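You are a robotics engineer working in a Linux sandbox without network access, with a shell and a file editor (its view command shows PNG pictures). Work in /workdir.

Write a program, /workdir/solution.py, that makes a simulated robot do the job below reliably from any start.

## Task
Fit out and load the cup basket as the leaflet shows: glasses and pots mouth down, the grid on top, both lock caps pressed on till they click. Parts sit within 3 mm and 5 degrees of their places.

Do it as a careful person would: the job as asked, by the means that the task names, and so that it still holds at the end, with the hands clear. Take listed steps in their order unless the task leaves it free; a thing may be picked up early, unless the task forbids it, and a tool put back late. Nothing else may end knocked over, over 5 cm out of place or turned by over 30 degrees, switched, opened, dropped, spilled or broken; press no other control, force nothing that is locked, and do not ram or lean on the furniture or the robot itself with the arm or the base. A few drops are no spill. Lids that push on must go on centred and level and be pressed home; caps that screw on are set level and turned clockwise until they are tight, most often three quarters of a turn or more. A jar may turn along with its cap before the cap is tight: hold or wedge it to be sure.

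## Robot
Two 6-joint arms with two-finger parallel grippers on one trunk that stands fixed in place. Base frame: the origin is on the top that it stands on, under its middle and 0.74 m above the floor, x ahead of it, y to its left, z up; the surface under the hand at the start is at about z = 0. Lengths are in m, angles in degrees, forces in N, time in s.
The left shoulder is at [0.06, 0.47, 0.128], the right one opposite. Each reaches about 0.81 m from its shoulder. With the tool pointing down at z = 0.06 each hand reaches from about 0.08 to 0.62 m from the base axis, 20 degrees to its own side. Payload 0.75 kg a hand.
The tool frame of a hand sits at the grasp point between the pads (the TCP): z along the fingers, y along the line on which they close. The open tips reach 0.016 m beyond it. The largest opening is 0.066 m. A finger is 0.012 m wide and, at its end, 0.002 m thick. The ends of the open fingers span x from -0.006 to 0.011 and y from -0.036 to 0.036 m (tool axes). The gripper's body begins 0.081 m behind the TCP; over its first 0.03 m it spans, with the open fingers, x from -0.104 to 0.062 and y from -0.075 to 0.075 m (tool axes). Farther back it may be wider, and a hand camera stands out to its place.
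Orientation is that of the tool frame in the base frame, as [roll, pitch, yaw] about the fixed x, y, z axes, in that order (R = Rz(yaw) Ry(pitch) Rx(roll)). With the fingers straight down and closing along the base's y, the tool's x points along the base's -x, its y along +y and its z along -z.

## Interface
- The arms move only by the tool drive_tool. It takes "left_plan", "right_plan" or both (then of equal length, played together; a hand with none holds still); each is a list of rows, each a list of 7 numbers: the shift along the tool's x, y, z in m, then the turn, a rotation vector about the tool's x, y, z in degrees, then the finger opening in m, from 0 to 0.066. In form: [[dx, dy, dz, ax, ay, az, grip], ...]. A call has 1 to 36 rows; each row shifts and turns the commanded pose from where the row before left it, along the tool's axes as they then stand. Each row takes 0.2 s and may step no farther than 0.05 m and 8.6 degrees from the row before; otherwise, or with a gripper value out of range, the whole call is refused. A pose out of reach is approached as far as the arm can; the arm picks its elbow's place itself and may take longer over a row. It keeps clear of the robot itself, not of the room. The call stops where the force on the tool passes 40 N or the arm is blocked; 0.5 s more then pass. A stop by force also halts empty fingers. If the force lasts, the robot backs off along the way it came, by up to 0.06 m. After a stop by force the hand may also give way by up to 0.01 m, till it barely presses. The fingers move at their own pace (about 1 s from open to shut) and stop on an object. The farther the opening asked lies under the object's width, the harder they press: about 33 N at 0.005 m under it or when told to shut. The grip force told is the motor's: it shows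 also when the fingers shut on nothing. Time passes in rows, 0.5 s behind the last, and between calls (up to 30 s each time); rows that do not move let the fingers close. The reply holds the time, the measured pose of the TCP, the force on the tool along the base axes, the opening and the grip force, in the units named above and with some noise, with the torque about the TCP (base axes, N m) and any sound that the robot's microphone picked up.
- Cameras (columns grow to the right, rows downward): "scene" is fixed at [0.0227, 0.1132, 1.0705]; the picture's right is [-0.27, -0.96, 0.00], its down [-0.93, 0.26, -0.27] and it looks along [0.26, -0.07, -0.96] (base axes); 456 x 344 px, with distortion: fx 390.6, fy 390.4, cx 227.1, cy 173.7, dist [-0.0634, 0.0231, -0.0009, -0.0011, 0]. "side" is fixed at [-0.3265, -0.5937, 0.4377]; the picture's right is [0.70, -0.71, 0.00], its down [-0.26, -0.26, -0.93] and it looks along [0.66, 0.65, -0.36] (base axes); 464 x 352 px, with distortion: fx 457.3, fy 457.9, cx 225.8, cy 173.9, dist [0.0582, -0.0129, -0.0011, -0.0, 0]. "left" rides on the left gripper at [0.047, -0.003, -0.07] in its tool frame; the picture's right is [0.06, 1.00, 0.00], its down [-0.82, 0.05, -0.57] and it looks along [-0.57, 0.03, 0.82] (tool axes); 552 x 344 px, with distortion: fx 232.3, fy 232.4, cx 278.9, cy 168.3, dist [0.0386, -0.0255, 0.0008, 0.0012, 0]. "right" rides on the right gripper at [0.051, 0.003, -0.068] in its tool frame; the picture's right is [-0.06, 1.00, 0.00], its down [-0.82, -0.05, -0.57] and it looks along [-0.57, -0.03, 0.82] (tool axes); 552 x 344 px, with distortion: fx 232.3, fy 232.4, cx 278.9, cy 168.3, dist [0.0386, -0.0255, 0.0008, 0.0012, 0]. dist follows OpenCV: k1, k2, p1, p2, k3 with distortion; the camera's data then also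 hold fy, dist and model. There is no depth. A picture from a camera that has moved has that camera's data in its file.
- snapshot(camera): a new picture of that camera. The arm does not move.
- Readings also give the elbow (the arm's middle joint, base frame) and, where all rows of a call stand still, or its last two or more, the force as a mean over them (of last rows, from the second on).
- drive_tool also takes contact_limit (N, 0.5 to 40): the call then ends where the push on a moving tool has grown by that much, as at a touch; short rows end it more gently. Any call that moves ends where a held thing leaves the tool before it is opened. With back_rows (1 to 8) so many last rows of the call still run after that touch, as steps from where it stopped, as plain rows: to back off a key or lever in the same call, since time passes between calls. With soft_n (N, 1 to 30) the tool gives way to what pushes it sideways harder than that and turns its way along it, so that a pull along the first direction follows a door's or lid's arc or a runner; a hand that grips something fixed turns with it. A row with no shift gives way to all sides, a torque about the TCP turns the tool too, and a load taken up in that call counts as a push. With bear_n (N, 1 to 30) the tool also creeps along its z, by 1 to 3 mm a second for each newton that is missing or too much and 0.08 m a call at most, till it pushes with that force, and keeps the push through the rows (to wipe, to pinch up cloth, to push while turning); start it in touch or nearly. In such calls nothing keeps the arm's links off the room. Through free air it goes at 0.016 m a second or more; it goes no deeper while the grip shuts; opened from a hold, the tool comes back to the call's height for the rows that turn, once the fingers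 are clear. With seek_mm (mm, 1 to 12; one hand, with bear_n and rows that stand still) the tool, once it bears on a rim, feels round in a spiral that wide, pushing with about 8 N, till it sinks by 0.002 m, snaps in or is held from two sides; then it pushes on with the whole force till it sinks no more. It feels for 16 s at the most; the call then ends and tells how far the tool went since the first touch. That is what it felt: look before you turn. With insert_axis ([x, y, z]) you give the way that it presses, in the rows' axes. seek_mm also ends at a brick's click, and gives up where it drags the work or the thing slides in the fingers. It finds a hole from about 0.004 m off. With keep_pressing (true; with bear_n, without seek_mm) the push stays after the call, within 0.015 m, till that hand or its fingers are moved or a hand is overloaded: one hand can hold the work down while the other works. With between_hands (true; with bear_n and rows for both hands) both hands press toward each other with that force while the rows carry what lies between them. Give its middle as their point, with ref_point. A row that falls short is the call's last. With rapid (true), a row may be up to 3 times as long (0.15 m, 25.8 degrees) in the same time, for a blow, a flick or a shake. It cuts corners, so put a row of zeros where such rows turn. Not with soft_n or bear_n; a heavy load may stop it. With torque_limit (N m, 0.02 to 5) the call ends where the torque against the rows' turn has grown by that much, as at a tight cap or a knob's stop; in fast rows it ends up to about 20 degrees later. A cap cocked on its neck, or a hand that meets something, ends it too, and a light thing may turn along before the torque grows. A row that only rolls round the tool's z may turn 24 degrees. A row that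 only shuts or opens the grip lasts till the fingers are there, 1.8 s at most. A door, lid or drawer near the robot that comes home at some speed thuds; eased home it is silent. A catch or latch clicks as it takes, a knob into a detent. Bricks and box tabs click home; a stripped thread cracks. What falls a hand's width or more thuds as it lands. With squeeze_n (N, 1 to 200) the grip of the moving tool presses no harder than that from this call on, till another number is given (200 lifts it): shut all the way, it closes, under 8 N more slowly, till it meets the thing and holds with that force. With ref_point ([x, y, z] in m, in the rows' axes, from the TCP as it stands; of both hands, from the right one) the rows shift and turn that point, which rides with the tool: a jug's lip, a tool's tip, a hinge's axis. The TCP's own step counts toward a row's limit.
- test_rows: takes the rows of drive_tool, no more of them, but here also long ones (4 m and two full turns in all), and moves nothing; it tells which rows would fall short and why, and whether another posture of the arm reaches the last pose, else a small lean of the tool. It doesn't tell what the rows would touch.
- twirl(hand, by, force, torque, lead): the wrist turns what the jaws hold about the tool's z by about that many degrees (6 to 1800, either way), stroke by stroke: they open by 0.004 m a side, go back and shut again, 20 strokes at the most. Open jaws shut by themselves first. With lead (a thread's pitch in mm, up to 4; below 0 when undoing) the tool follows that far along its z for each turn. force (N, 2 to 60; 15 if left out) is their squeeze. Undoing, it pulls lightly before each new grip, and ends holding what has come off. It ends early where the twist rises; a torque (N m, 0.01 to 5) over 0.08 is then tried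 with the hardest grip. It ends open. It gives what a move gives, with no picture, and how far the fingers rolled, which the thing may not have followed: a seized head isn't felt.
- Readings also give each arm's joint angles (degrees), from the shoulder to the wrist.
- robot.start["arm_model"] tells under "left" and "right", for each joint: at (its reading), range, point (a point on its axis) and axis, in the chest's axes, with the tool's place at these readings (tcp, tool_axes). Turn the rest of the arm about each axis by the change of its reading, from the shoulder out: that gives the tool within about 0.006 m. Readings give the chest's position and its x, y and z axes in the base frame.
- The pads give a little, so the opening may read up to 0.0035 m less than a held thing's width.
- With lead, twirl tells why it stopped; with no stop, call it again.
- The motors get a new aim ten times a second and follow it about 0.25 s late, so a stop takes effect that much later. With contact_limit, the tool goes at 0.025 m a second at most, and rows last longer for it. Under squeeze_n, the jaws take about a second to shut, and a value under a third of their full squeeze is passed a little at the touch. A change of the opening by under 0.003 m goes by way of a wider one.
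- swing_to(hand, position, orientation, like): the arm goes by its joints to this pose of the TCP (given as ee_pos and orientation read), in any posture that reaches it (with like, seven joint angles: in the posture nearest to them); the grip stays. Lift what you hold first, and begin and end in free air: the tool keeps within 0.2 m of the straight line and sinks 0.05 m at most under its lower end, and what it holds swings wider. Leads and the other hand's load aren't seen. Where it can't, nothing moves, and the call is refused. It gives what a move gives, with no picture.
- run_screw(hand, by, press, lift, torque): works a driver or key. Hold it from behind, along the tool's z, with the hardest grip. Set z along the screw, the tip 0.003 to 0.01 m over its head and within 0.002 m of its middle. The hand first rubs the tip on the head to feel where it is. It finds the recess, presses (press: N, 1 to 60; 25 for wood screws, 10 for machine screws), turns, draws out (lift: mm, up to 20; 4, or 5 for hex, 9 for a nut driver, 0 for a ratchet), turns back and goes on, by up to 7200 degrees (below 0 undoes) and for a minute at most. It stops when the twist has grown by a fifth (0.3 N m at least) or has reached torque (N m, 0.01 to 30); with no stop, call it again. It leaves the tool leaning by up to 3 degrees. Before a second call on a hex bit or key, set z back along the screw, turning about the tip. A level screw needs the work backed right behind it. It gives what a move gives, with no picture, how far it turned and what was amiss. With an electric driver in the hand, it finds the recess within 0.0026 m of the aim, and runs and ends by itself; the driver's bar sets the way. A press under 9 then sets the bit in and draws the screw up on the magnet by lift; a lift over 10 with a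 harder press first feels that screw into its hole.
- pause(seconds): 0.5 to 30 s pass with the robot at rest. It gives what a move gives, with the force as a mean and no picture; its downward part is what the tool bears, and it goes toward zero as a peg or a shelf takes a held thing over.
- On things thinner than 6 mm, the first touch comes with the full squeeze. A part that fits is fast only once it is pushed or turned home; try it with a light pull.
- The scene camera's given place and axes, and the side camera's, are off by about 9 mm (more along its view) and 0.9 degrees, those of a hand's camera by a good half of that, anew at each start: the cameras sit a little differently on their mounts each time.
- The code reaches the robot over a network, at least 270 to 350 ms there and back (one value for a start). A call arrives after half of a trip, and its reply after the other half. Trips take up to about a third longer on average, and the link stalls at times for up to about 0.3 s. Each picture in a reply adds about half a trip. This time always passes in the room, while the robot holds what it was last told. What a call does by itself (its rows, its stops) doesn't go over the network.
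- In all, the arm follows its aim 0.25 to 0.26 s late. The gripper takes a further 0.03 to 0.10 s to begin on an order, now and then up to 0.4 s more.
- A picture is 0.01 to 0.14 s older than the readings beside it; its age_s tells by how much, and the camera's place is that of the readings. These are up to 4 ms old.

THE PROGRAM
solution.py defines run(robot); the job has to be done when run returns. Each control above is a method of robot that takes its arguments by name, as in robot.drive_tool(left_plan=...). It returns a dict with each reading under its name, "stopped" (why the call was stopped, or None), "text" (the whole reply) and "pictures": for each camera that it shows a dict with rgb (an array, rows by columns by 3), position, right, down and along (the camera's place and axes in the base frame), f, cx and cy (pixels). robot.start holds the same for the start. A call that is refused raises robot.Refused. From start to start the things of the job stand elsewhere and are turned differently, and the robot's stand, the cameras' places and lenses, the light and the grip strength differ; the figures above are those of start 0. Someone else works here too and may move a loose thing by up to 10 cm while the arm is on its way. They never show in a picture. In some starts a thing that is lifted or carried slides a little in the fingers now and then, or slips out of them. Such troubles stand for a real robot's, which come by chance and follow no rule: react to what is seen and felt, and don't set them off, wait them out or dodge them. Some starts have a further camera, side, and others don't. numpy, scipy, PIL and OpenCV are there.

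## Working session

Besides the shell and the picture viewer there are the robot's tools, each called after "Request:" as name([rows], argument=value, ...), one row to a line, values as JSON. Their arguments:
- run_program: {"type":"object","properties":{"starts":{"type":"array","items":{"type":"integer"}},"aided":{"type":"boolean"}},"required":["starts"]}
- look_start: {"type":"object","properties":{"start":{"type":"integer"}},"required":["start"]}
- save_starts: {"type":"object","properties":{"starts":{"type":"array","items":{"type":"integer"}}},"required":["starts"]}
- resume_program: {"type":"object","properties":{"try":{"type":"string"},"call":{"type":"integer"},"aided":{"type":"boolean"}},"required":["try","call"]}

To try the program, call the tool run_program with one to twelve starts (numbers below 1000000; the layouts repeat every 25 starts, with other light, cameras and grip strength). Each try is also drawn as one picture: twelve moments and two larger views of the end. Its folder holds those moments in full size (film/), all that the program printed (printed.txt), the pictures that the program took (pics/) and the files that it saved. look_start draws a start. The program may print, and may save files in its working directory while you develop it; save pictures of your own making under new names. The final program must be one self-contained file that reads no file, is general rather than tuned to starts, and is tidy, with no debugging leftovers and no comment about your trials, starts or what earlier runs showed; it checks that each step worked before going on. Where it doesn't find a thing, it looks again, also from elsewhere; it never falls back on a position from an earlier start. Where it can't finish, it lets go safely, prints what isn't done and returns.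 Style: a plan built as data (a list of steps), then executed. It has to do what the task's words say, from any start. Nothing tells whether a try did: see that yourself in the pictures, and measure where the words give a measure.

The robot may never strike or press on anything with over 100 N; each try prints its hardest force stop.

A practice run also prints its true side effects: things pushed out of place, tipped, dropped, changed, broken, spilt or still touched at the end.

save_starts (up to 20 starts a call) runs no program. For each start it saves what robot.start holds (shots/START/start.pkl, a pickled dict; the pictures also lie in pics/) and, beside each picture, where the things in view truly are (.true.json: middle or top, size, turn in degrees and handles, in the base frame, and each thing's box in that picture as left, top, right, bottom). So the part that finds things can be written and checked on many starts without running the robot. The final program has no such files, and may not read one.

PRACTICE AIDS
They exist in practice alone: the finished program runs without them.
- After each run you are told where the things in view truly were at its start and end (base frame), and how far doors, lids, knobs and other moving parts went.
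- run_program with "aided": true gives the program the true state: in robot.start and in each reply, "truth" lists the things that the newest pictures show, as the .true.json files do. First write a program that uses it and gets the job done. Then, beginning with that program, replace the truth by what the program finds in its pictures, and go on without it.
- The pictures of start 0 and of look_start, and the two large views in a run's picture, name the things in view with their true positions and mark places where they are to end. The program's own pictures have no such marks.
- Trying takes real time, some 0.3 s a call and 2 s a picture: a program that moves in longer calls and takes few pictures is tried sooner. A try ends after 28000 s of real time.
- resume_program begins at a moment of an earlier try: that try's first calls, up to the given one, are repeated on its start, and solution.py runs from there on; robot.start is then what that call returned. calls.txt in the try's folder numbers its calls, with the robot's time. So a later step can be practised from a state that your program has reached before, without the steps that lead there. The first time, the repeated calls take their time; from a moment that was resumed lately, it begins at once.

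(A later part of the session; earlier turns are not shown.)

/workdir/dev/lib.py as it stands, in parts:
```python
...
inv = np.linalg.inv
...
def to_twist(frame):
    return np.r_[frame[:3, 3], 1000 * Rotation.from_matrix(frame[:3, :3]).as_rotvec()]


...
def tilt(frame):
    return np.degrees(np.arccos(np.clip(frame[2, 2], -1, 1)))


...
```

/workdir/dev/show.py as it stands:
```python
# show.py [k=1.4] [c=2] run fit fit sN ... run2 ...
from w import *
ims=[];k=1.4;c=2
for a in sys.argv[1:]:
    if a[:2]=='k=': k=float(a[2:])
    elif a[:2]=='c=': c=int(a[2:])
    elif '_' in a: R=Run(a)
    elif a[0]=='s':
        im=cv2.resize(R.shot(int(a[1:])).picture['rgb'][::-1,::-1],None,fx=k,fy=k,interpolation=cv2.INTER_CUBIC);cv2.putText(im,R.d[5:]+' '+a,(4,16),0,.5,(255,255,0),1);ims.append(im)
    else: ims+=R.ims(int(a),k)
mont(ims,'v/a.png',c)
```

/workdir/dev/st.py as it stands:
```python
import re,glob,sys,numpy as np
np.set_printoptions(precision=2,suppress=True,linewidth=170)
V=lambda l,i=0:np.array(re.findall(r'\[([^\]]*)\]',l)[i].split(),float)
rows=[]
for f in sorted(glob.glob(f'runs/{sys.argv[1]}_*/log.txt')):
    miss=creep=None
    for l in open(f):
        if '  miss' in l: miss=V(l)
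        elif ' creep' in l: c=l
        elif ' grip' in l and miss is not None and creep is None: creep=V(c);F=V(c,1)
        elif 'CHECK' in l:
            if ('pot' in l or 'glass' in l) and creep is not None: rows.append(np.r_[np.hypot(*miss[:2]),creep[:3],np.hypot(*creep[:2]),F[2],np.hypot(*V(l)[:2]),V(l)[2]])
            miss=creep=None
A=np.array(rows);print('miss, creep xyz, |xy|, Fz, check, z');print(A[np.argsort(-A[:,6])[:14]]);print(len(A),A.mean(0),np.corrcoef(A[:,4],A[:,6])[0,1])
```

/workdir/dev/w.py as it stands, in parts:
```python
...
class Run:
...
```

```bash
cd /workdir && ./py dev/st.py 024; grep -l "left the tool" runs/*/log.txt; ./lg 024_start8 835 860; awk '$1+0>=480 && $1+0<=516' runs/024_start6/log.txt | grep -v "fit#" | cut -c1-170
```

```text
miss, creep xyz, |xy|, Fz, check, z
[[ 0.54  1.    2.3   2.3   2.51  2.3   2.73  0.3 ]
 [ 0.57  1.3  -1.5   3.9   1.98 -0.4   2.47  0.2 ]
 [ 0.76 -1.5   1.8   2.1   2.34  0.3   2.34  0.1 ]
 [ 1.27  0.5   1.8   3.7   1.87  3.8   2.34 -0.  ]
 [ 0.67 -1.3  -1.5   2.    1.98  4.8   2.21  0.5 ]
 [ 0.32  2.4  -0.1   1.5   2.4   1.4   2.16  0.2 ]
 [ 0.2   0.9  -1.7   1.7   1.92 -0.6   2.1   0.5 ]
 [ 0.64  2.    1.1   1.7   2.28  7.2   2.01 -0.2 ]
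 [ 0.63  0.2  -1.4   2.4   1.41 -0.8   1.92 -0.2 ]
 [ 0.36 -0.2   1.9   2.6   1.91  1.    1.89  0.1 ]
 [ 0.22  1.    1.    2.7   1.41  3.1   1.8   0.2 ]
 [ 0.7   0.1  -2.1   2.6   2.1   3.5   1.77  0.4 ]
 [ 0.63  0.9   1.3   3.4   1.58  2.2   1.7   0.4 ]
 [ 0.71  1.9  -1.2   1.7   2.25  3.8   1.7   0.  ]]
102 [0.51 0.41 0.12 2.19 1.13 3.42 1.03 0.31] 0.7567556853729819
runs/024_start8/log.txt
 835     fit#679 grasp shot glass[170] 64/78 [-0.6 -0.1  0.1  0.3  0.2 -0. ]
 838    settle right [-1.3  0.3 -1.5 -1.4 -1.4 -1.1] F [0.8 1.3 2. ]
 838     fit#680 grasp shot glass[170] 63/78 shot glass[171] 47/64 [-0.5  0.1  1.  -0.6 -1.4 -0.5]
 838     fit#681 grasp shot glass[171] 47/64 [-0.1 -0.   0.1  0.  -0.  -0. ]
 839    settle right [-1.2 -0.7  0.5  1.9  0.1  0.2] F [ 3.5  1.5 -1.5]
 844    settle right [-0.1 -0.   0.1 -1.5 -1.7 -3.4] F [2.3 0.6 1.1]
 846    grip right 0 36.1 F [1.8 1.  3. ]
 848    go right [289.4  79.9 132.2] [68. 42. 44. -3. 68.  9.]
 851 STOP left stopped in row 8 (right hand): the held thing left the tool; the commanded pose is now the measured one [249.9 203.8 196.  125.3 137.1] [ 2.  -0.5  0.5] 65.8
 851 STOP right stopped in row 8 (right hand): the held thing left the tool; the commanded pose is now the measured one [ 371.8 -259.8  180.8 -145.4  160.7] [4.2 3.2 2.5] 0.0
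 851 TROUBLE the right arm stopped: stopped in row 8 (right hand): the held thing left the tool; the commanded pose is now the measured one
 852    grip right 8.0 8.0 F [ 1.6  2.1 -0.6]
 854    grip right 66.0 66.0 F [2.3 1.  0.3]
 854    go right [ 279.9 -430.   228. ] [ 10. 104. 104.   0.  91.  10.]
 858    go left [315.2 110.  276.2] [-55.  69.  58.  -0.  90.   0.]
 860    go left [279.9 430.  228. ] [-10. 104. 104.   0.  91. -10.]
 480      creep right [ 0.1 -1.5 -0.2 -2.3  2.4  3. ] F [-1.7 -2.  -0.1] trim [-0.   0.   0.1 -0.  -0.   0. ]
 480    settle right [ 0.1 -1.5 -0.2 -2.3  2.4  3. ] F [-1.7 -2.  -0.1]
 483      creep right [-1.  -0.1 -0.9  2.3 -0.3  1.9] F [0.8 0.1 2.9] trim [-0.   0.   0.1 -0.  -0.   0. ]
 483    settle right [-1.  -0.1 -0.9  2.3 -0.3  1.9] F [0.8 0.1 2.9]
 484    grip right 0 38.0 F [-0.9 -1.2  4.4]
 487      creep right [-0.3 -0.9 -1.  -1.8  3.9  1.1] F [-0.3  1.4 -2.7] trim [-0.   0.   0.1 -0.  -0.   0. ]
 487    go right [409.9  18.8 129.6] [ 58.  37.  37. -11.  74.  35.]
 494      creep right [-0.4  0.5  0.   2.4  0.8  3.1] F [3.8 5.8 0.1] trim [-0.  0.  0. -0. -0.  0.]
 495      creep right [ 1.  -1.1 -0.3 -0.7 -4.2 -5.5] F [-1.9 -4.4 -1.6] trim [ 0.1 -0.6 -1.  -1.2  0.9  1.1]
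 496      creep right [ 0.1 -1.1  0.9 -4.2  0.5 -0.5] F [-3.5 -5.9 -1.5] trim [ 0.4 -1.2 -2.7  0.5  2.7 -1.1]
 497      creep right [-1.3  1.2  0.6  3.6  4.8 -1. ] F [-0.1 -0.2 -0.9] trim [ 0.5 -0.9 -1.2  1.5  0.5 -0.8]
 498      creep right [-1.   0.8  0.8  2.1  2.8  0. ] F [1.5 1.2 0. ] trim [ 0.2 -0.8  0.2 -0.4 -1.5 -0.9]
 500      creep right [ 0.9  0.3  1.2 -0.5 -4.4  0.2] F [ 0.9 -1.   0.4] trim [-0.1 -1.   1.  -1.6 -2.9 -0.8]
 500      creep right [-0.2 -0.4 -1.  -2.4 -1.2  1. ] F [3.4 4.2 1. ] trim [-0.3 -0.9  2.2 -0.5 -2.9 -1.1]
 500    settle right [ 0.5 -0.3  0.8  2.  -1.2 -1.7] F [3.4 4.2 1. ]
 500   miss [ 0.2 -0.6 49.7  3.6 -2.9  5. ] F [3.4 4.2 1. ] pad [ 1. -0. 43.] w 38.0
 505      creep right [-0.  -1.1 -1.  -2.4 -0.5  2.1] F [ 0.7 -0.2  0.5] trim [-0.3 -0.9  2.2 -0.5 -2.9 -1.1]
 506      creep right [ 0.1 -0.9 -1.4 -4.2  1.2  1.8] F [-3.9 -4.8 -2.4] trim [-0.  -1.4  0.   0.1 -1.4 -0.5]
 507      creep right [ 0.3 -0.4 -1.2 -2.4 -0.4  2.2] F [ 3.1  4.6 -1.6] trim [ 0.1 -0.5  0.2  0.9 -1.7  0.3]
 507    settle right [ 0.2 -0.3  1.3  1.5 -0.4 -2.9] F [ 3.1  4.6 -1.6]
 507   miss [ 0.2 -0.5  3.8 -2.9 -9.1  4.4] F [ 3.1  4.6 -1.6] pad [ 0.9  0.  43. ] w 38.0
 510      creep right [ 1.   2.3  2.3  6.5 -6.  -2.5] F [-4.6 -6.5  2.3] trim [ 0.1 -0.5  0.2  0.9 -1.7  0.3]
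 512    grip right 46.0 46.0 F [-1.7 -2.5  0.5]
 514      creep right [ 0.4  0.7  0.8 -1.7  1.2  2. ] F [ 0.9  1.8 -3.2] trim [ 0.1 -0.5  0.2  0.9 -1.7  0.3]
 516    grip right 66.0 65.8 F [ 0.3  1.6 -2.9]
 516   CHECK cream pot [-2.7 -0.4  0.3 -0.3 -0.8 -0.1] False
 516 TROUBLE the cream pot does not sit right
```

```bash
cd /workdir && awk '$1+0>=1095 && $1+0<=1172' runs/024_start6/log.txt | grep -v "creep\|settle" | cut -c1-165 | head -90
```

```text
1096    grip left 0 13.3 F [-0.8  1.1  0.6]
1097    go left [346.5  20.3 145.1] [-58.  40.  36.   0.  94.  39.]
1103     fit#899 track_mesh basket[250] 114/130 [-0.2  0.7  0.3 -0.  -2.1 -0. ]
1103     fit#901 sight_basket basket.rim[250] 112/130 
1103     fit#902 track_mesh basket[249] 0/0 [0. 0. 0. 0. 0. 0.]
1103     fit#904 track_mesh basket[249] 0/0 [0. 0. 0. 0. 0. 0.]
1103     fit#906 measure_load basket[249] 0/0 grid[249] 37/169 grid[250] 35/357 [ -0.8   3.4   0.1  -3.1  -6.6   2.4   1.1   0.2   0.4  -3.5 -19.8  12.5]
1103     fit#907 measure_load basket[249] 0/0 grid[249] 181/184 grid[250] 98/359 [ -1.9  -2.5  -1.4   1.7 -18.8  -6.3  -0.4  -0.    0.3   4.3 -53.5  13.2]
1106     fit#908 track_mesh basket[252] 105/130 [ 0.   1.1  0.5 -1.1 -3.   5.8]
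1106     fit#910 sight_basket basket.rim[252] 103/130 
1106     fit#911 track_mesh basket[251] 0/0 [0. 0. 0. 0. 0. 0.]
1106     fit#913 track_mesh basket[251] 0/0 [0. 0. 0. 0. 0. 0.]
1106     fit#915 measure_load basket[251] 0/0 grid[251] 178/184 grid[252] 201/371 [-3.5  3.2  0.7 -1.8 -7.8 11.5  0.   0.   0.1 -1.6 -0.3 -1.1]
1106     fit#916 measure_load basket[251] 0/0 grid[251] 178/184 grid[252] 201/371 [-3.5  3.2  0.7 -1.8 -7.8 11.5  0.   0.   0.1 -1.6 -0.3 -1.1]
1106   miss [ 3.4 -3.7 22.5 -3.3  3.  -7.1] F [-4.8  9.7 -4.1] pad [ 0.5 -0.  18.2] w 13.3
1110     fit#917 track_mesh basket[254] 110/130 [ 0.2  0.2  0.1 -0.3 -2.3 -5.4]
1110     fit#919 sight_basket basket.rim[254] 108/130 
1110     fit#920 track_mesh basket[253] 0/0 [0. 0. 0. 0. 0. 0.]
1110     fit#922 track_mesh basket[253] 0/0 [0. 0. 0. 0. 0. 0.]
1110     fit#924 measure_load basket[253] 0/0 grid[253] 177/185 grid[254] 168/372 [-9.5 -1.4 -1.6 -0.3  5.8  4.   0.  -0.   0.   1.6  6.5 -2.6]
1110     fit#925 measure_load basket[253] 0/0 grid[253] 177/185 grid[254] 191/369 [  1.2   0.8  -3.1   4.1   2.1  -5.3   0.   -0.   -1.5   1.4 -13.   -2.5]
1110   miss [ 8.8  1.2 24.6  2.6 -4.9 -4.5] F [ 3.9 -7.1 -1.1] pad [ 0.5  0.  18.2] w 13.3
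1114     fit#926 track_mesh basket[256] 70/141 [ 0.6  0.   2.6  5.4  9.2 -3.8]
1114     fit#928 sight_basket basket.rim[256] 73/135 
1114     fit#930 track_mesh basket[256] 9/21 [-0.4 -1.3 -1.6  1.2 -2.9  2.9]
1114     fit#932 sight_basket basket.rim[256] 11/20 
1114     fit#934 track_mesh basket[256] 113/128 [-0.   1.1 -0.2 -0.  -1.2 -0.3]
1114     fit#936 sight_basket basket.rim[256] 114/128 
1114 TROUBLE the basket has been moved
1120    go left [280.1 430.1 228. ] [-10. 104. 104.   0.  91. -10.]
1124    go right [299.3 -52.5 273.9] [60. 60. 45.  0. 94. -0.]
1127     fit#937 track_mesh basket[257] 146/283 [-0.1  0.3  1.5 -2.7  6.7 -7.9]
1127     fit#939 sight_basket basket.rim[257] 150/185 
1127     fit#941 track_mesh basket[257] 224/250 [-0.1  0.1 -0.2  3.   1.9  0.3]
1127     fit#943 sight_basket basket.rim[257] 171/172 
1127    go right [ 270.3 -115.   194.5] [ 59.  89. 103.   0.  40.  -1.]
1132    go left [348.4  28.9 145.3] [ -54.   51.   55.   -9.   76. -135.]
1136     fit#944 track_mesh basket[259] 113/127 [ 0.1  0.1  0.7  0.9 -2.7  1.2]
1136     fit#946 sight_basket basket.rim[259] 108/110 
1136     fit#947 track_mesh basket[258] 0/0 [0. 0. 0. 0. 0. 0.]
1136     fit#949 track_mesh basket[258] 0/0 [0. 0. 0. 0. 0. 0.]
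1136     fit#951 measure_load basket[258] 0/0 grid[258] 179/187 grid[259] 237/386 [-8.  -1.6 -0.8 -4.4 -3.8 14.1  0.1 -0.  -0.1  1.5 -0.1 -3.5]
1136     fit#952 measure_load basket[258] 0/0 grid[258] 179/187 grid[259] 237/386 [-8.  -1.6 -0.8 -4.4 -3.8 14.1  0.1 -0.  -0.1  1.5 -0.1 -3.5]
1140     fit#953 track_mesh basket[261] 111/129 [  2.2   0.5   0.6   1.2  -2.9 -12.5]
1140     fit#955 sight_basket basket.rim[261] 108/116 
1140     fit#956 track_mesh basket[260] 0/0 [0. 0. 0. 0. 0. 0.]
1140     fit#958 track_mesh basket[260] 0/0 [0. 0. 0. 0. 0. 0.]
1140     fit#960 measure_load basket[260] 0/0 grid[260] 185/187 grid[261] 256/386 [ 0.1  0.5  0.8 -1.6  5.2  4.6  0.  -0.1  0.1  1.7  0.8  0.1]
1140     fit#961 measure_load basket[260] 0/0 grid[260] 185/187 grid[261] 256/386 [ 0.1  0.5  0.8 -1.6  5.2  4.6  0.  -0.1  0.1  1.7  0.8  0.1]
1140   miss [ 0.6  0.3 22.3 -1.1 -0.2 -6.6] F [ 5.  -7.1 -0.4] pad [ 0.4  0.1 18.2] w 13.3
1150     fit#962 track_mesh basket[263] 115/130 [  2.    0.3   0.6   1.3  -1.6 -16.8]
1150     fit#964 sight_basket basket.rim[263] 110/116 
1150     fit#965 track_mesh basket[262] 0/0 [0. 0. 0. 0. 0. 0.]
1150     fit#967 track_mesh basket[262] 0/0 [0. 0. 0. 0. 0. 0.]
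1150     fit#969 measure_load basket[262] 0/0 grid[262] 184/187 grid[263] 253/384 [ 0.1 -0.5  0.3 -0.4  1.2  1.3 -0.   0.  -0.  -0.5 -0.2 -0.5]
1150     fit#970 measure_load basket[262] 0/0 grid[262] 184/187 grid[263] 253/384 [ 0.1 -0.5  0.3 -0.4  1.2  1.3 -0.   0.  -0.  -0.5 -0.2 -0.5]
1150   miss [ 0.7 -0.3 24.3 -0.3 -1.3 -4.1] F [ 0.8 -0.2 -0.8] pad [ 0.4  0.1 18.2] w 13.3
1154     fit#971 track_mesh basket[265] 111/125 [  2.1   0.7   0.5   0.3  -2.2 -18.1]
1154     fit#973 sight_basket basket.rim[265] 104/111 
1154     fit#974 track_mesh basket[264] 0/0 [0. 0. 0. 0. 0. 0.]
1154     fit#976 track_mesh basket[264] 0/0 [0. 0. 0. 0. 0. 0.]
1154     fit#978 measure_load basket[264] 0/0 grid[264] 182/187 grid[265] 260/388 [  0.2  -0.2  -0.3  -1.   -2.2  -0.9  -0.    0.    0.1   3.8 -12.4  -1.8]
1154     fit#979 measure_load basket[264] 0/0 grid[264] 181/187 grid[265] 259/388 [ 0.2 -0.2 -0.3 -1.  -2.1 -0.9 -0.  -0.   0.1  3.8  7.6 -1.8]
1154   miss [-2.1 -2.3 19.9 -6.1 -0.4  0.5] F [ 1.1 -1.2 13.7] pad [ 0.4  0.  18.1] w 13.3
1158     fit#980 track_mesh basket[267] 112/130 [  1.6   0.7   0.9   0.4  -1.4 -17.6]
1158     fit#982 sight_basket basket.rim[267] 108/116 
1158     fit#983 track_mesh basket[266] 0/0 [0. 0. 0. 0. 0. 0.]
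1158     fit#985 track_mesh basket[266] 0/0 [0. 0. 0. 0. 0. 0.]
1158     fit#987 measure_load basket[266] 0/0 grid[266] 180/187 grid[267] 252/383 [-0.   0.1 -0.1 -0.  -0.3 -0.1 -0.  -0.  -0.   0.3 -1.1 -0.2]
1158     fit#988 measure_load basket[266] 0/0 grid[266] 180/187 grid[267] 252/383 [-0.   0.1 -0.1 -0.  -0.3 -0.1 -0.  -0.  -0.   0.3 -1.1 -0.2]
1158   miss [ 0.1  0.  23.6 -0.7  0.3 -1.3] F [ 4.2 -5.7 -2.1] pad [ 0.4  0.1 18.1] w 13.3
1162     fit#989 track_mesh basket[269] 113/126 [  1.8   0.6   0.8  -0.7  -2.2 -17.1]
1162     fit#991 sight_basket basket.rim[269] 105/111 
1162     fit#992 track_mesh basket[268] 0/0 [0. 0. 0. 0. 0. 0.]
1162     fit#994 track_mesh basket[268] 0/0 [0. 0. 0. 0. 0. 0.]
1162     fit#996 measure_load basket[268] 0/0 grid[268] 175/181 grid[269] 259/389 [  0.1   0.    0.2  -0.7   0.6  -0.6   0.    0.    0.1  -0.  -14.2  -0.1]
1162     fit#997 measure_load basket[268] 0/0 grid[268] 175/181 grid[269] 259/389 [ 0.2  0.   0.2 -0.8  0.6 -0.6  0.   0.   0.1  0.   5.7 -0. ]
1162   miss [-1.4 -1.1 19.7 -4.8 -1.1  3.1] F [ 1.1 -1.1 12.1] pad [ 0.4  0.1 18.1] w 13.3
1166     fit#998 track_mesh basket[271] 113/129 [  1.5   0.5   0.5   0.7  -2.1 -15.9]
1166     fit#1000 sight_basket basket.rim[271] 108/115 
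1166     fit#1001 track_mesh basket[270] 0/0 [0. 0. 0. 0. 0. 0.]
1166     fit#1003 track_mesh basket[270] 0/0 [0. 0. 0. 0. 0. 0.]
1166     fit#1005 measure_load basket[270] 0/0 grid[270] 169/179 grid[271] 251/384 [-0.6  0.5 -0.2  1.4 -0.2  3.4 -0.  -0.   0.   0.  -1.2 -0.1]
1166     fit#1006 measure_load basket[270] 0/0 grid[270] 169/179 grid[271] 251/384 [-0.6  0.5 -0.2  1.4 -0.2  3.4 -0.  -0.   0.   0.  -1.2 -0.1]
1166   miss [-0.3  0.  24.   0.1 -0.2 -3.7] F [ 1.4 -1.7 -1.6] pad [ 0.4  0.1 18.1] w 13.3
1170     fit#1007 track_mesh basket[273] 111/127 [  2.3  -0.1   0.5  -0.4  -2.5 -19.6]
1170     fit#1009 sight_basket basket.rim[273] 105/111 
1170     fit#1010 track_mesh basket[272] 0/0 [0. 0. 0. 0. 0. 0.]
1170     fit#1012 track_mesh basket[272] 0/0 [0. 0. 0. 0. 0. 0.]
1170     fit#1014 measure_load basket[272] 0/0 grid[272] 169/173 grid[273] 258/388 [  0.4  -0.7  -0.   -0.7   0.9  -3.7   0.    0.    0.1   1.  -13.7   0.8]
```

```bash
cd /workdir && ./py dev/show.py k=1.5 c=2 024_start6 924 987; for s in 10 3 4 5 9 12 14 15; do echo == $s; grep "measure_load.*grid" runs/024_start$s/log.txt | tail -3 | head -1| cut -c1-170; sed -n '/STEP grid/,/STEP lock/p' runs/024_start$s/log.txt | grep "miss\|CHECK\|pick" | cut -c1-110; done
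```

```text
== 10
 973     fit#796 measure_load basket[202] 0/0 grid[202] 164/165 grid[203] 280/357 [ 1.  -0.1  0.2  0.5 -0.6 -5.6 -0.   0.   0.1 -0.6  0.  -0.5]
 949   pick left grid [254.9 329.8   3.1  -2.9   0.2] lean 20 at [ 0.  0. 17.] cost 8.2
 973   miss [-0.8 -0.2 22.4 -2.4  4.4  3.8] F [ 4.8 -6.1 -1.7] pad [ 1.3 -0.1 23.3] w 13.3
 976   miss [-0.4 -0.1 11.4 -2.4  2.3  3. ] F [ 7.1 -9.3 -0.3] pad [ 1.3 -0.1 23.3] w 13.3
 985   CHECK grid [-1.6  0.9  0.7 -3.   6.5  4.4] True
== 3
 964     fit#723 measure_load basket[201] 0/0 grid[201] 148/155 grid[202] 269/350 [-0.1 -0.4 -0.2  0.2  1.2 -1.8  0.   0.  -0.  -0.5  0.4 -0. ]
 933   pick left grid [248.9 317.7   3.4 -99.6   0.2] lean 0 at [ 0.  0. 17.] cost 6.0
 959   miss [-0.3 -0.6 24.8  5.5  3.8  3. ] F [ 4.4 -7.7 -0.1] pad [ 0.6  0.1 16.9] w 13.4
 964   miss [ 0.4  0.4 23.2 -0.3 -0.8  3.5] F [ 5.  -7.  -0.4] pad [ 0.5  0.  16.9] w 13.4
 967   miss [ 0.9 -0.5 11.3 -4.1 -0.7 -2.5] F [ 0.  -1.2  0.7] pad [ 0.5 -0.  16.9] w 13.4
 976   CHECK grid [ 1.4  0.1  1.1 -0.2 -0.8 -1.9] True
== 4
 801     fit#675 measure_load basket[187] 0/0 grid[187] 183/185 grid[188] 243/342 [ 0.6 -0.2  0.5 -2.4 -5.  -3.1  0.  -0.   1.5  0.4  0.3  0.1]
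 774   pick left grid [225.6 347.9   3.8 -91.1   0.3] lean 0 at [ 0.  0. 17.] cost 5.5
 798   miss [ 1.2 -0.1 23.9 -5.9 -1.2  6.6] F [-5.4  7.8 -2.5] pad [ 2.   0.  23.2] w 13.5
 801   miss [ 0.2 -0.2 22.   2.1  5.7  3.6] F [ 2.5 -3.9 -2.8] pad [ 2.   0.1 23.2] w 13.5
 804   miss [ 0.5 -0.  11.3 -5.8 -3.3  1.2] F [ 6.8 -8.3 -0.6] pad [ 2.   0.  23.2] w 13.5
 813   CHECK grid [ 0.5 -0.4  1.5 -6.7  2.7 -1.6] True
== 5
 945     fit#834 measure_load basket[197] 0/0 grid[197] 157/163 grid[198] 262/376 [ 0.7  0.2  0.8  0.9 -2.9 -0.2 -0.   0.   0.  -0.3 -0.6 -0.8]
 895   pick left grid [176.  298.    2.8  -8.2   0.3] lean 0 at [ 0.  0. 17.] cost 5.4
 926   miss [-0.5 -1.2 22.4 -9.   2.8 -0.9] F [  6.2 -10.   -0.1] pad [ 2.1  0.  22.4] w 13.4
 936   miss [ 0.5 -0.4 25.5 -3.7 -1.1 -5.3] F [-0.5  0.5 -2.8] pad [ 2.1  0.1 22.4] w 13.4
 945   miss [-0.6 -0.4 22.2 -3.7  6.5  0.7] F [-1.6  1.3 -1.7] pad [ 2.1  0.1 22.4] w 13.4
 952   miss [-0.6 -0.  11.4 -4.7  4.8  0.5] F [  4.1 -11.    0. ] pad [ 2.1  0.1 22.4] w 13.4
 962   CHECK grid [-0.5 -0.2  1.8 -4.8  0.4 -2.5] True
== 9
 931     fit#760 measure_load basket[205] 0/0 grid[205] 158/162 grid[206] 270/379 [-0.5 -0.5 -1.6 -1.9  1.9 -1.5  0.   0.   0.  -0.4  0.1  0.1]
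 901   pick left grid [264.2 316.3   3.5 -91.1   0.3] lean 0 at [ 0.  0. 17.] cost 5.9
 924   miss [-1.1 -0.1 21.1 -3.   1.2  3.3] F [-1.5  2.6 -0.5] pad [-0.1 -0.  16.8] w 13.5
 931   miss [-0.1  0.1 24.7  2.   1.2  2.9] F [ 7.4 -8.6  0.5] pad [-0.1 -0.  16.8] w 13.5
 935   miss [ 0.2  0.3 11.   3.9 -3.1  1.8] F [ 0.9 -1.9  1. ] pad [-0.1 -0.  16.8] w 13.5
 945   CHECK grid [ -2.    0.6   0.7 -27.  -16.9  -6.8] True
== 12
 845     fit#644 measure_load basket[182] 0/0 grid[182] 185/187 grid[183] 276/402 [-0.3  0.4 -0.4  2.7  1.9  2.1 -0.  -0.1  0.1  1.6  0.7  0.9]
 820   pick left grid [231.2 243.8   3.   21.6   0.3] lean 10 at [ 0.  0. 17.] cost 7.1
 845   miss [ 0.3 -0.5 23.1 -3.  -1.8 -2.8] F [ 1.5 -3.3 -2.7] pad [-0.2  0.1 18.2] w 13.3
 849   miss [-0.1 -0.2 10.3  1.9  2.3 -0. ] F [ 1.5 -1.4 -0.2] pad [-0.2  0.  18.1] w 13.3
 861   CHECK grid [ 0.6  0.4  1.6 -7.5 -1.4 -1. ] True
== 14
 904     fit#689 measure_load basket[193] 0/0 grid[193] 133/134 grid[194] 320/394 [-0.3  0.  -0.1  0.1 -0.6 -0.4  0.  -0.   0.   0.   0.1 -0.1]
 879   pick left grid [300.8 296.7   3.  -81.9   0.3] lean 10 at [ 0.  0. 17.] cost 6.2
 904   miss [ 0.5 -0.4 24.  -0.7  2.6  3.7] F [ 0.7 -0.3  0.5] pad [-0.8  0.  17.6] w 13.3
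 908   miss [ 0.4 -0.2 13.2  1.5  0.4  2.8] F [ 1.3 -2.2  0.6] pad [-0.8 -0.  17.6] w 13.3
 918   CHECK grid [ 0.7  0.3  1.7 -3.   1.9  3.2] True
== 15
 887     fit#724 measure_load basket[203] 0/0 grid[203] 134/142 grid[204] 217/324 [ 0.9 -0.5  0.1 -3.5 -2.8 -5.5  0.  -0.  -0.  -0.6 -0.1 -0.5]
 840   pick left grid [124.9 300.3   2.7  -4.2   0.6] lean 0 at [ 0.  0. 17.] cost 6.3
 864   miss [-3.8 -2.2 23.3  0.2  5.1  4.8] F [  5.8 -12.4   0.2] pad [ 2.6  0.1 25.6] w 13.3
 866   miss [-3.5 -1.5 22.4 -3.4  1.9 -2.8] F [  6.6 -11.8   1.1] pad [ 2.7  0.1 25.6] w 13.3
 876   miss [-2.9 -2.8 22.4 -3.   0.6 -3.1] F [ 0.3  0.6 -0.2] pad [ 2.7  0.1 25.6] w 13.3
 887   miss [-3.5 -1.4 24.6  3.4  1.7  5. ] F [  6.5 -11.7   2.4] pad [ 2.7  0.1 25.7] w 13.3
 894   miss [  0.1   0.8  11.3 -11.   -4.8  -1. ] F [ 0.  -2.   0.9] pad [ 2.7  0.  25.6] w 13.3
 903   CHECK grid [ 0.1  0.3  0.6 -4.5  6.7  2.1] True
```

View /workdir/v/a.png

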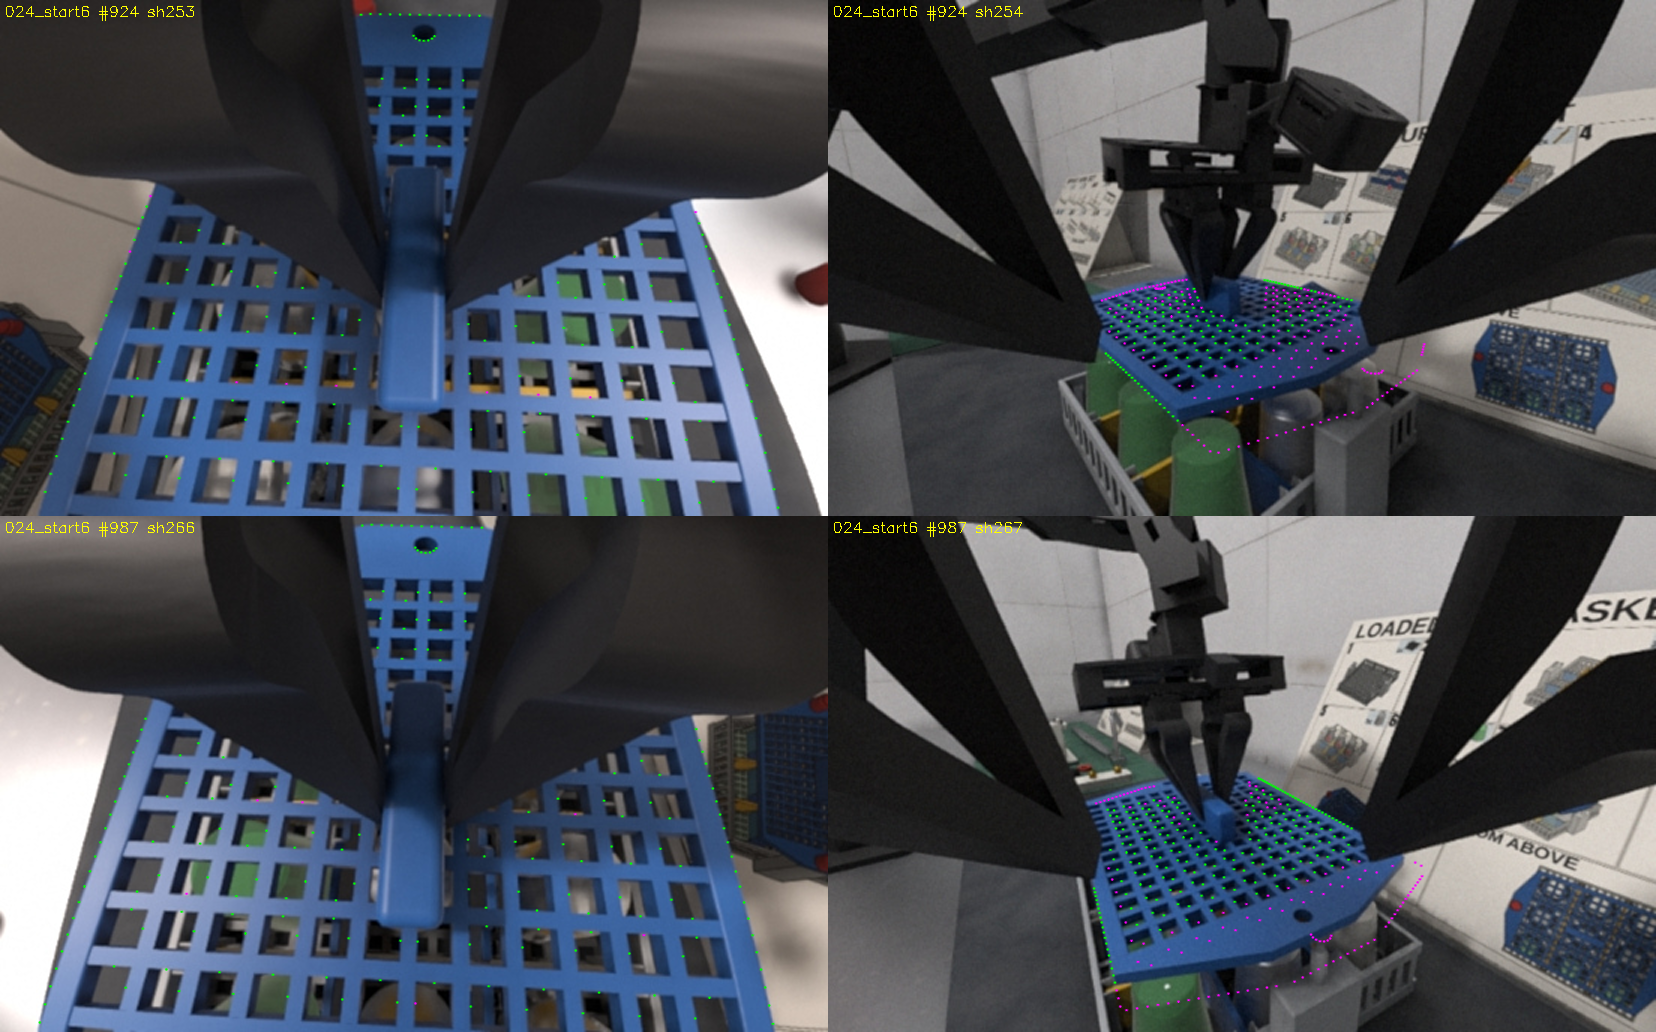

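```bash
cd /workdir && grep -c "HEARD.*snap" runs/024_*/log.txt | tr '\n' ' '; grep -h "CHECK lock" runs/024_*/log.txt | cut -c1-90; grep -h HEARD runs/024_*/log.txt | grep -v snap | cut -c1-120; ./lg 024_start4 830 860 | grep -v "fit#"; awk '$1+0>=668 && $1+0<=692' runs/024_start6/log.txt | cut -c1-165
```

```text
runs/024_start10/log.txt:2 runs/024_start12/log.txt:2 runs/024_start14/log.txt:2 runs/024_start15/log.txt:2 runs/024_start16/log.txt:0 runs/024_start17/log.txt:0 runs/024_start3/log.txt:2 runs/024_start4/log.txt:2 runs/024_start5/log.txt:2 runs/024_start6/log.txt:2 runs/024_start8/log.txt:0 runs/024_start9/log.txt:2 1035   CHECK lock cap [ 0.6 -0.4  1.   4.2  2.4  0. ] True
1079   CHECK lock cap [  0.8  -0.9   1.2   2.4 -15.2  -0. ] True
 907   CHECK lock cap [-0.8  0.1  0.9  2.9 -3.8  0. ] True
 958   CHECK lock cap [-0.5 -0.1  1.2 -2.9 -6.5 -0.2] True
 969   CHECK lock cap [-0.9  0.2  1.1  2.6 17.1  0.2] True
1021   CHECK lock cap [-0.8 -0.6  1.  -8.7  3.  -0. ] True
 950   CHECK lock cap [-0.9 -0.5  1.2  0.8  8.8  0.2] True
 996   CHECK lock cap [-0.6  0.6  1.1 -6.6 -4.8  0. ] True
1027   CHECK lock cap [-1.   0.4  1.1  1.1  5.4  0.2] True
1086   CHECK lock cap [-0.8  0.6  0.5  4.1 12.9  0.1] True
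 860   CHECK lock cap [-0.6 -0.6  1.1  3.3  0.3  0.1] True
 912   CHECK lock cap [ -0.4   0.7   1.2  -2.3 -12.6  -0.2] True
1016   CHECK lock cap [ 0.3  0.3  1.3  9.4  2.8 -0.2] True
1070   CHECK lock cap [ 0.6  0.2  1.  -2.2 -1.9 -0.1] True
1296   CHECK lock cap [-0.4  0.2  1.1 11.4  2.1  0.1] True
1346   CHECK lock cap [  0.   -0.2   1.3  -4.8 -13.8   0. ] True
 998   CHECK lock cap [-0.4 -0.3  1.   8.2  9.4  0.1] True
1053   CHECK lock cap [-0.2 -0.3  1.  -4.3 -3.  -0.1] True
 834    settle left [ 0.1 -0.   0.  -0.  -0.1  0.4] F [ 0.8 -2.  -0.2]
 835    grip left 0 21.0 F [-0.4  0.2  0.1]
 837    go left [341.3 167.5 139. ] [-47.  67.  80.   0.  77.  31.]
 845    settle left [-0.3  0.2  0.8 -1.2 -0.9  0.2] F [ 3.2 -4.7  0.2]
 845   miss [ 0.3 -0.1 18.5  3.9 -5.   1.9] F [ 3.2 -4.7  0.2] pad [-0.9  0.  11.8] w 21.0
 848   miss [-0.2 -0.3  7.6  3.1  0.7  0.7] F [-0.4  0.3  2.6] pad [-1.  -0.  11.9] w 21.0
 850    press [-0.1 -0.6 -0.9  0.6 -1.2  1.3] z 106.5 F [-0.9 -0.2  2.7] w 21.0
 851    press [ 0.2 -0.5 -1.3  0.6 -1.2  1.4] z 104.9 F [-0.8  0.3  4.5] w 21.0
 852    press [ 0.2 -0.4 -3.1  0.6 -1.2  1.4] z 104.7 F [-1.6  1.9 10.9] w 21.0
 853 HEARD heard: snap
 853    press [ 0.1 -0.5 -4.2  0.6 -1.2  1.4] z 103.8 F [-2.9  2.9 13.4] w 21.0
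 854    press [ 0.1 -0.4 -6.1  0.6 -1.2 -0.3] z 103.7 F [-3.7  2.2 16.4] w 21.0
 856    grip left 29.0 28.8 F [-0.5  0.   0. ]
 860    grip left 66.0 66.0 F [ 0.1 -0.2 -2.5]
 860   CHECK lock cap [-0.6 -0.6  1.1  3.3  0.3  0.1] True
 860 STEP lock cap (113.0, 0, 77.0, 0) cpu 46
 860    go right [ 280.  -429.8  227.9] [ 10. 104. 104.   0.  91.  10.]
 668      creep right [ 0.  -1.  -2.7  2.4 -2.1  2. ] F [ 3.5  7.2 -0.9] trim [-1.6  2.8  5.3  1.6 -7.4 -3.5]
 669      creep right [-0.5 -1.3 -1.3 -1.   3.1 -0.3] F [-0.9 -2.3 -1.1] trim [-0.6  2.7  1.6 -0.1 -2.9 -1.4]
 670      creep right [ 0.4 -1.2  0.7 -2.  -2.1 -1.1] F [-0.2 -1.  -2.5] trim [ 0.1  3.1  1.1 -0.1 -3.1 -0.8]
 671      creep right [ 0.5 -0.2  0.6  2.7 -1.6 -2.2] F [ 1.1  2.1 -0.7] trim [ 0.5  2.7  0.9  0.8 -2.7 -1. ]
 671    settle right [-0.6 -0.3 -0.4 -1.4 -1.6  3.2] F [ 1.1  2.1 -0.7]
 671     fit#544 track_mesh basket[160] 273/312 [ 1.2  0.7 -1.3 -3.2  8.3 -6.4]
 671     fit#546 sight_basket basket.rim[160] 175/194 
 671     fit#547 track_mesh basket[159] 42/59 [  0.4  -2.4   0.4  10.1  -9.8 -22. ]
 671     fit#549 track_mesh basket[159] 48/68 [  0.4  -1.1   2.2  -7.2 -26.7  -1.2]
 671     fit#551 measure_load basket[159] 42/58 sauce pot[159] 29/42 sauce pot[160] 15/19 [ 0.7 -0.7  0.1  1.5  2.  -7.5  0.8 -0.1  0.   4.8 30.5 -0. ]
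 671     fit#552 measure_load basket[159] 43/58 sauce pot[159] 29/42 sauce pot[160] 17/19 [  0.9  -0.8   0.2   1.2   1.9  -9.1  -0.5  -0.1   0.1   5.9 -13.6  -0. ]
 671   miss [ 0.1 -2.2  6.3 27.7  9.5 13.5] F [ 1.1  2.1 -0.7] pad [-1.7  0.2 47.6] w 37.2
 674      creep right [-0.4  1.7 -0.7  1.   0.5  1.1] F [ 4.4  8.5 -2. ] trim [ 0.5  2.7  0.9  0.8 -2.7 -1. ]
 675      creep right [-0.1  1.6 -0.7  1.1 -1.3  0.9] F [ 1.3  2.2 -2.2] trim [-0.4  2.8  0.3  0.7 -2.1 -1.6]
 676      creep right [-0.2 -0.2 -0.1 -2.3  1.7  1.6] F [-1.1 -4.3 -2. ] trim [-1.3  2.8 -0.8  0.8 -0.6 -2.4]
 676    settle right [ 0.1 -0.1  0.   1.3  1.7 -2.5] F [-1.1 -4.3 -2. ]
 676     fit#553 track_mesh basket[162] 259/292 [ 0.6  0.5 -1.2 -4.2  8.3  7.8]
 676     fit#555 sight_basket basket.rim[162] 183/193 
 676     fit#556 track_mesh basket[161] 45/60 [ 0.5 -0.3  0.2  0.8 -0.7 -3.6]
 676     fit#558 track_mesh basket[161] 38/67 [  1.5  -0.5   1.6  -6.7 -11.9   2.5]
 676     fit#560 measure_load basket[161] 45/79 sauce pot[161] 34/38 sauce pot[162] 7/23 [ -0.    0.4  -0.   -0.6   1.7   3.6  -1.4  -0.    0.3   5.6 -22.2   0. ]
 676     fit#561 measure_load basket[161] 45/78 sauce pot[161] 33/38 sauce pot[162] 6/22 [ -0.    0.3  -0.1   0.1   2.4   3.1  -1.1  -0.    0.2   5.1 -55.9   0. ]
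 676   miss [ -6.1  10.4   5.2   0.1 -18.3   1.3] F [-1.1 -4.3 -2. ] pad [-0.3  0.3 47.3] w 37.2
 678      creep right [-1.1  4.9  1.1  7.9 -1.2  3.1] F [-4.7 -7.1 -0.8] trim [-1.3  2.8 -0.8  0.8 -0.6 -2.4]
 680      creep right [-0.6  5.3 -0.2  6.2  0.4  4.2] F [-4.5 -6.  -0.3] trim [-3.1  1.  -2.8 -1.7  0.4 -3. ]
 681      creep right [-0.7  5.4  0.9  6.   2.1  4.7] F [-3.4 -5.3 -1.9] trim [-5.3  1.  -3.  -3.7  0.7 -3.5]
 682      creep right [-0.7  5.4  0.8  6.   2.1  4.7] F [0.6 5.9 0.6] trim [-7.6  1.1 -1.4 -5.9 -1.2 -3.6]
 684      creep right [-0.1  5.9 -0.4  0.2 -3.8  7.6] F [0.6 7.1 0.7] trim [-9.8  1.2  0.1 -8.1 -3.1 -3.7]
 685      creep right [-0.7  5.3  1.1 -1.8  1.4  6.1] F [-4.9 -5.9 -0.8] trim [-12.    1.   -1.3  -7.6  -0.7  -4.8]
 686      creep right [-1.   5.2 -1.3  2.6  1.4  9.5] F [2.  7.8 0.5] trim [-12.    1.3   0.7  -6.5  -3.1  -6. ]
 688      creep right [-1.1  5.  -1.1  2.7  1.6  7.8] F [-3.4 -1.6 -2.1] trim [-12.    1.3  -0.5  -8.1  -2.   -4.8]
 688    settle right [ 1.4  4.9  0.5 -5.9  1.5 -5.7] F [-3.4 -1.6 -2.1]
 688     fit#562 track_mesh basket[164] 137/289 [ 1.   0.7 -2.5 -5.1  7.8  6. ]
 688     fit#564 sight_basket basket.rim[164] 172/194 
 688 TROUBLE the basket has been moved
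```

```bash
cd /workdir && cat > dev/t.py <<'E'
from w import *
for s in (3,17,5,6,8,9,10,12,14,15,4,16):
    R=Run('024_start%d'%s);A=[]
    for i,f in enumerate(R.F):
        if f['who']=='sight_basket': seen=f['S'][0]
        if f['who'] in('measure_load','check') and len(f['S'])==3 and R.F[i-1]['who']=='track_mesh' and f['S'][0][7]>0:
            A.append(np.r_[to_twist(inv(seen[5])@f['S'][0][5]),f['S'][0][6:8],tilt(f['S'][0][5]),f['S'][0][5][2,3],tilt(seen[5]),seen[5][2,3]])
    A=np.array(A);print(s,len(A),'med',np.median(abs(A),0).round(1),'\n     max',abs(A).max(0).round(1),'n<80:',(A[:,7]<80).sum())
E
./py dev/t.py
```

```text
3 65 med [  0.5   1.1   0.7   3.3   7.9  14.5 228.  260.    0.4   2.8   0.2   2.6] 
     max [  2.9   4.    2.5   9.3  20.9  18.9 765.  804.    1.1   5.1   0.5   5. ] n<80: 10
17 51 med [  0.5   0.8   0.3   3.5   5.4   1.6 243.  275.    0.3   2.6   0.2   2.4] 
     max [  1.4   2.8   3.6  13.7  11.6  10.9 786.  824.    0.6   3.5   0.4   3. ] n<80: 8
5 71 med [  1.5   0.9   0.5   3.    5.7   6.9 179.  200.    0.3   2.3   0.2   2.4] 
     max [  3.3   3.1   1.8  11.1  11.2  12.1 743.  801.    0.8   5.    0.3   4.6] n<80: 10
6 85 med [  4.9   0.7   0.6   3.6   6.8  20.2 143.  162.    0.3   2.4   0.3   2.2] 
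     max [  6.9  10.2   2.9  15.9  28.   26.4 760.  810.    1.3   6.9   0.6   4.5] n<80: 23
8 58 med [  0.7   0.6   0.8   3.2   6.8   3.9 177.  199.5   0.3   2.6   0.3   1.8] 
     max [  1.5   2.6   2.5  11.6  18.6  11.2 755.  815.    0.7   4.3   0.4   2.6] n<80: 8
9 74 med [  0.5   0.9   0.3   1.9   5.8   2.4 207.  237.5   0.3   2.4   0.2   2.3] 
     max [  1.9   2.3   2.2  10.6  15.7   8.1 790.  853.    1.    5.2   0.5   4.6] n<80: 6
10 67 med [  1.1   0.7   0.4   2.6   4.4   2.8 183.  193.    0.2   2.8   0.2   2.5] 
     max [  2.3 106.8   2.1  32.3  14.    6.9 672.  731.    0.6   5.4   2.    4.2] n<80: 6
12 62 med [  1.2   0.7   0.3   2.1   6.5   6.7 230.5 255.    0.3   2.5   0.2   2.4] 
     max [  2.5   2.7   2.3   9.6  16.   12.  780.  845.    0.8   5.2   0.3   4.5] n<80: 2
14 67 med [  0.4   0.4   0.5   2.    5.1   3.4 224.  243.    0.2   2.5   0.1   2.3] 
     max [  1.8   1.5   2.    7.5  12.9   7.5 702.  739.    0.5   5.7   0.4   4. ] n<80: 0
15 62 med [  1.    1.2   0.4   2.6   6.4   8.2 207.5 223.    0.2   2.4   0.2   1.9] 
     max [  1.8   2.2   2.9   9.9  12.2  11.4 732.  780.    0.6   4.7   0.3   4.3] n<80: 2
4 65 med [  1.1   0.8   0.4   3.4   6.5   1.5 185.  194.    0.3   2.5   0.2   2.3] 
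     max [  2.3   2.4   2.2  10.4  13.8   7.  805.  866.    0.7   5.    0.4   4.1] n<80: 5
16 13 med [  0.9   1.7   0.5   7.8   4.    1.8 572.  605.    0.4   2.5   0.1   2.9] 
     max [  1.9   2.1   1.2   9.2   6.4   3.5 764.  829.    0.5   3.3   0.2   3.5] n<80: 0
```

```bash
cd /workdir && grep -h CAL runs/024_*/log.txt | cut -c1-200; awk '$1+0<=100' runs/024_start6/log.txt | grep -B12 CAL | cut -c1-165;  awk '$1+0<=100' runs/024_start3/log.txt | grep -B9 CAL | cut -c1-165; grep -n "106\.\|-10[0-9]\.[0-9] " runs/024_start10/log.txt | grep "miss\|CHECK"
```

```text
  84 CAL [array([ -3.,  -4.,  -6.,  19.,  24., -32.]), array([ 6., -2.,  2., -1., -4., -8.])] [431.6  -8.1   2.9 -89.9   0.2] leaflet [546.8 -63.    0.    0.   30. ] [-24.  -9.]
  52 CAL [array([-18.,   1.,   4.,  32., -13.,  29.]), array([-13.,   2.,   2.,  42.,   8., -30.])] [371.7 -44.9   2.  -90.3   0.1] leaflet [ 550.2 -106.8    0.     0.    30. ] [15. -3.]
  64 CAL [array([-10.,  -7.,  -3.,  16., -25., -12.]), array([  1.,  -4.,  -5.,  -4.,  -9., -27.])] [316.7 -10.6   1.8 -84.7   0.1] leaflet [500.  -47.1   0.    0.   30. ] [-24. -12.]
  61 CAL [array([ -5.,  -7.,  -8.,   7., -12.,  39.]), array([ 14.,  -5.,  -2., -27., -20.,  51.])] [325.3  10.8   1.8 -89.7   0.1] leaflet [503.4 -51.4   0.    0.   30. ] [ 0. 15.]
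  66 CAL [array([ -5.,   3.,   4.,  -9.,  12., -23.]), array([ 13.,  -2.,  -1., -32.,  23., -32.])] [359.2  56.6   1.5   8.1   0.2] leaflet [545.8  -6.9   0.    0.   30. ] [-12.   9.]
  64 CAL [array([ -6.,  -1.,   4.,  -5., -47.,  -3.]), array([ 11.,  -3.,  -3., -35., -10.,  -4.])] [365.3  35.1   1.5 -89.    0.2] leaflet [547.2  -0.5   0.    0.   30. ] [ 27. -21.]
  75 CAL [array([ -1.,   1.,   1., -30., -40.,  35.]), array([  33.,   -8.,    2., -105.,  -24.,    8.])] [359.8  55.4   2.4   4.7   0.2] leaflet [552.7  -8.    0.    0.   30. ] [-33.   6.]
  62 CAL [array([-4., -1., -6.,  8., 42., -2.]), array([14., -5., -4., -8., 10.,  4.])] [364.   62.6   2.2 -77.8   0.2] leaflet [546.2  15.1   0.    0.   30. ] [-9.  0.]
  75 CAL [array([ -3.,  -0.,  -3.,  -5., -32.,  52.]), array([  4.,  -2.,  -5.,   4., -27.,  30.])] [303.7  20.9   2.  -91.9   0.2] leaflet [ 510.4 -114.4    0.     0.    30. ] [ 6. 24.]
  96 CAL [array([ 34.,  -4.,  -2., -50.,  58.,  27.]), array([-14.,   2.,  -8.,  81.,  -9.,  59.])] [346.5  21.1   1.8 -95.3   0.1] leaflet [501.6 -47.7   0.    0.   30. ] [-15.  18.]
  70 CAL [array([-14.,  -5.,  -3.,  47.,  32., -39.]), array([ 11.,   5.,   6.,  17., -25., -16.])] [369.5  65.1   1.5 -76.8   0.2] leaflet [545.3   1.5   0.    0.   30. ] [-6. 18.]
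  54 CAL [array([  4.,   0.,  -2., -16., -23.,  16.]), array([  8.,  -2.,   5., -17., -35.,  33.])] [368.5  40.6   2.  -96.4   0.2] leaflet [504.8  -3.    0.    0.   30. ] [ 9. -3.]
  91    go right [223.4 -26.2 182.9] [ 79.  67.  77. -24.  66.  61.]
  94     fit#85 track_mesh basket[34] 1198/1268 [-0.   0.9 -0.5 -3.9 -1.8  0.3]
  94     fit#87 sight_basket basket.rim[34] 221/254 
  94    go right [254.7 -12.5 183.1] [ 73.  60.  64. -15.  73.  50.]
  96     fit#88 track_mesh basket[35] 1167/1234 [ 0.8 -0.1  0.9  3.8 -5.  -1.7]
  96     fit#90 sight_basket basket.rim[35] 193/233 
  96     fit#91 track_mesh basket[36] 991/1259 [ -0.2   0.4  -0.7   1.4   1.7 -25. ]
  96     fit#93 sight_basket basket.rim[36] 173/303 
  96     fit#95 track_mesh basket[36] 1219/1290 [ 0.4  0.3 -0.2  1.1 -3.  -0.1]
  96     fit#97 sight_basket basket.rim[36] 284/311 
  96     fit#98 track_mesh basket[37] 1170/1235 [ 0.2 -0.5  0.4  3.6 -5.5 -1. ]
  96     fit#100 sight_basket basket.rim[37] 195/234 
  96 CAL [array([ 34.,  -4.,  -2., -50.,  58.,  27.]), array([-14.,   2.,  -8.,  81.,  -9.,  59.])] [346.5  21.1   1.8 -95.3   0.1] leaflet [501.6 -47.7   0.    0.  
  73     fit#68 track_mesh basket[23] 1154/1208 [ 0.2 -0.2 -0.1 -1.6  6.9 -1.9]
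  73     fit#70 sight_basket basket.rim[23] 227/242 
  73    go right [290.7 -98.7 223.2] [58. 81. 87.  0. 57. -0.]
  75     fit#71 track_mesh basket[24] 1273/1314 [ 0.3 -0.3 -0.4 -3.   1.8 -1.8]
  75     fit#73 sight_basket basket.rim[24] 282/304 
  75     fit#74 track_mesh basket[25] 891/1319 [-0.2  0.6  0.5  1.1 -3.8 21.2]
  75     fit#76 sight_basket basket.rim[25] 278/310 
  75     fit#77 track_mesh basket[26] 1269/1313 [ 0.1  0.6 -0.9 -3.3  2.  -1.5]
  75     fit#79 sight_basket basket.rim[26] 278/303 
  75 CAL [array([ -1.,   1.,   1., -30., -40.,  35.]), array([  33.,   -8.,    2., -105.,  -24.,    8.])] [359.8  55.4   2.4   4.7   0.2] leaflet [552.7  -8.    0.  
```

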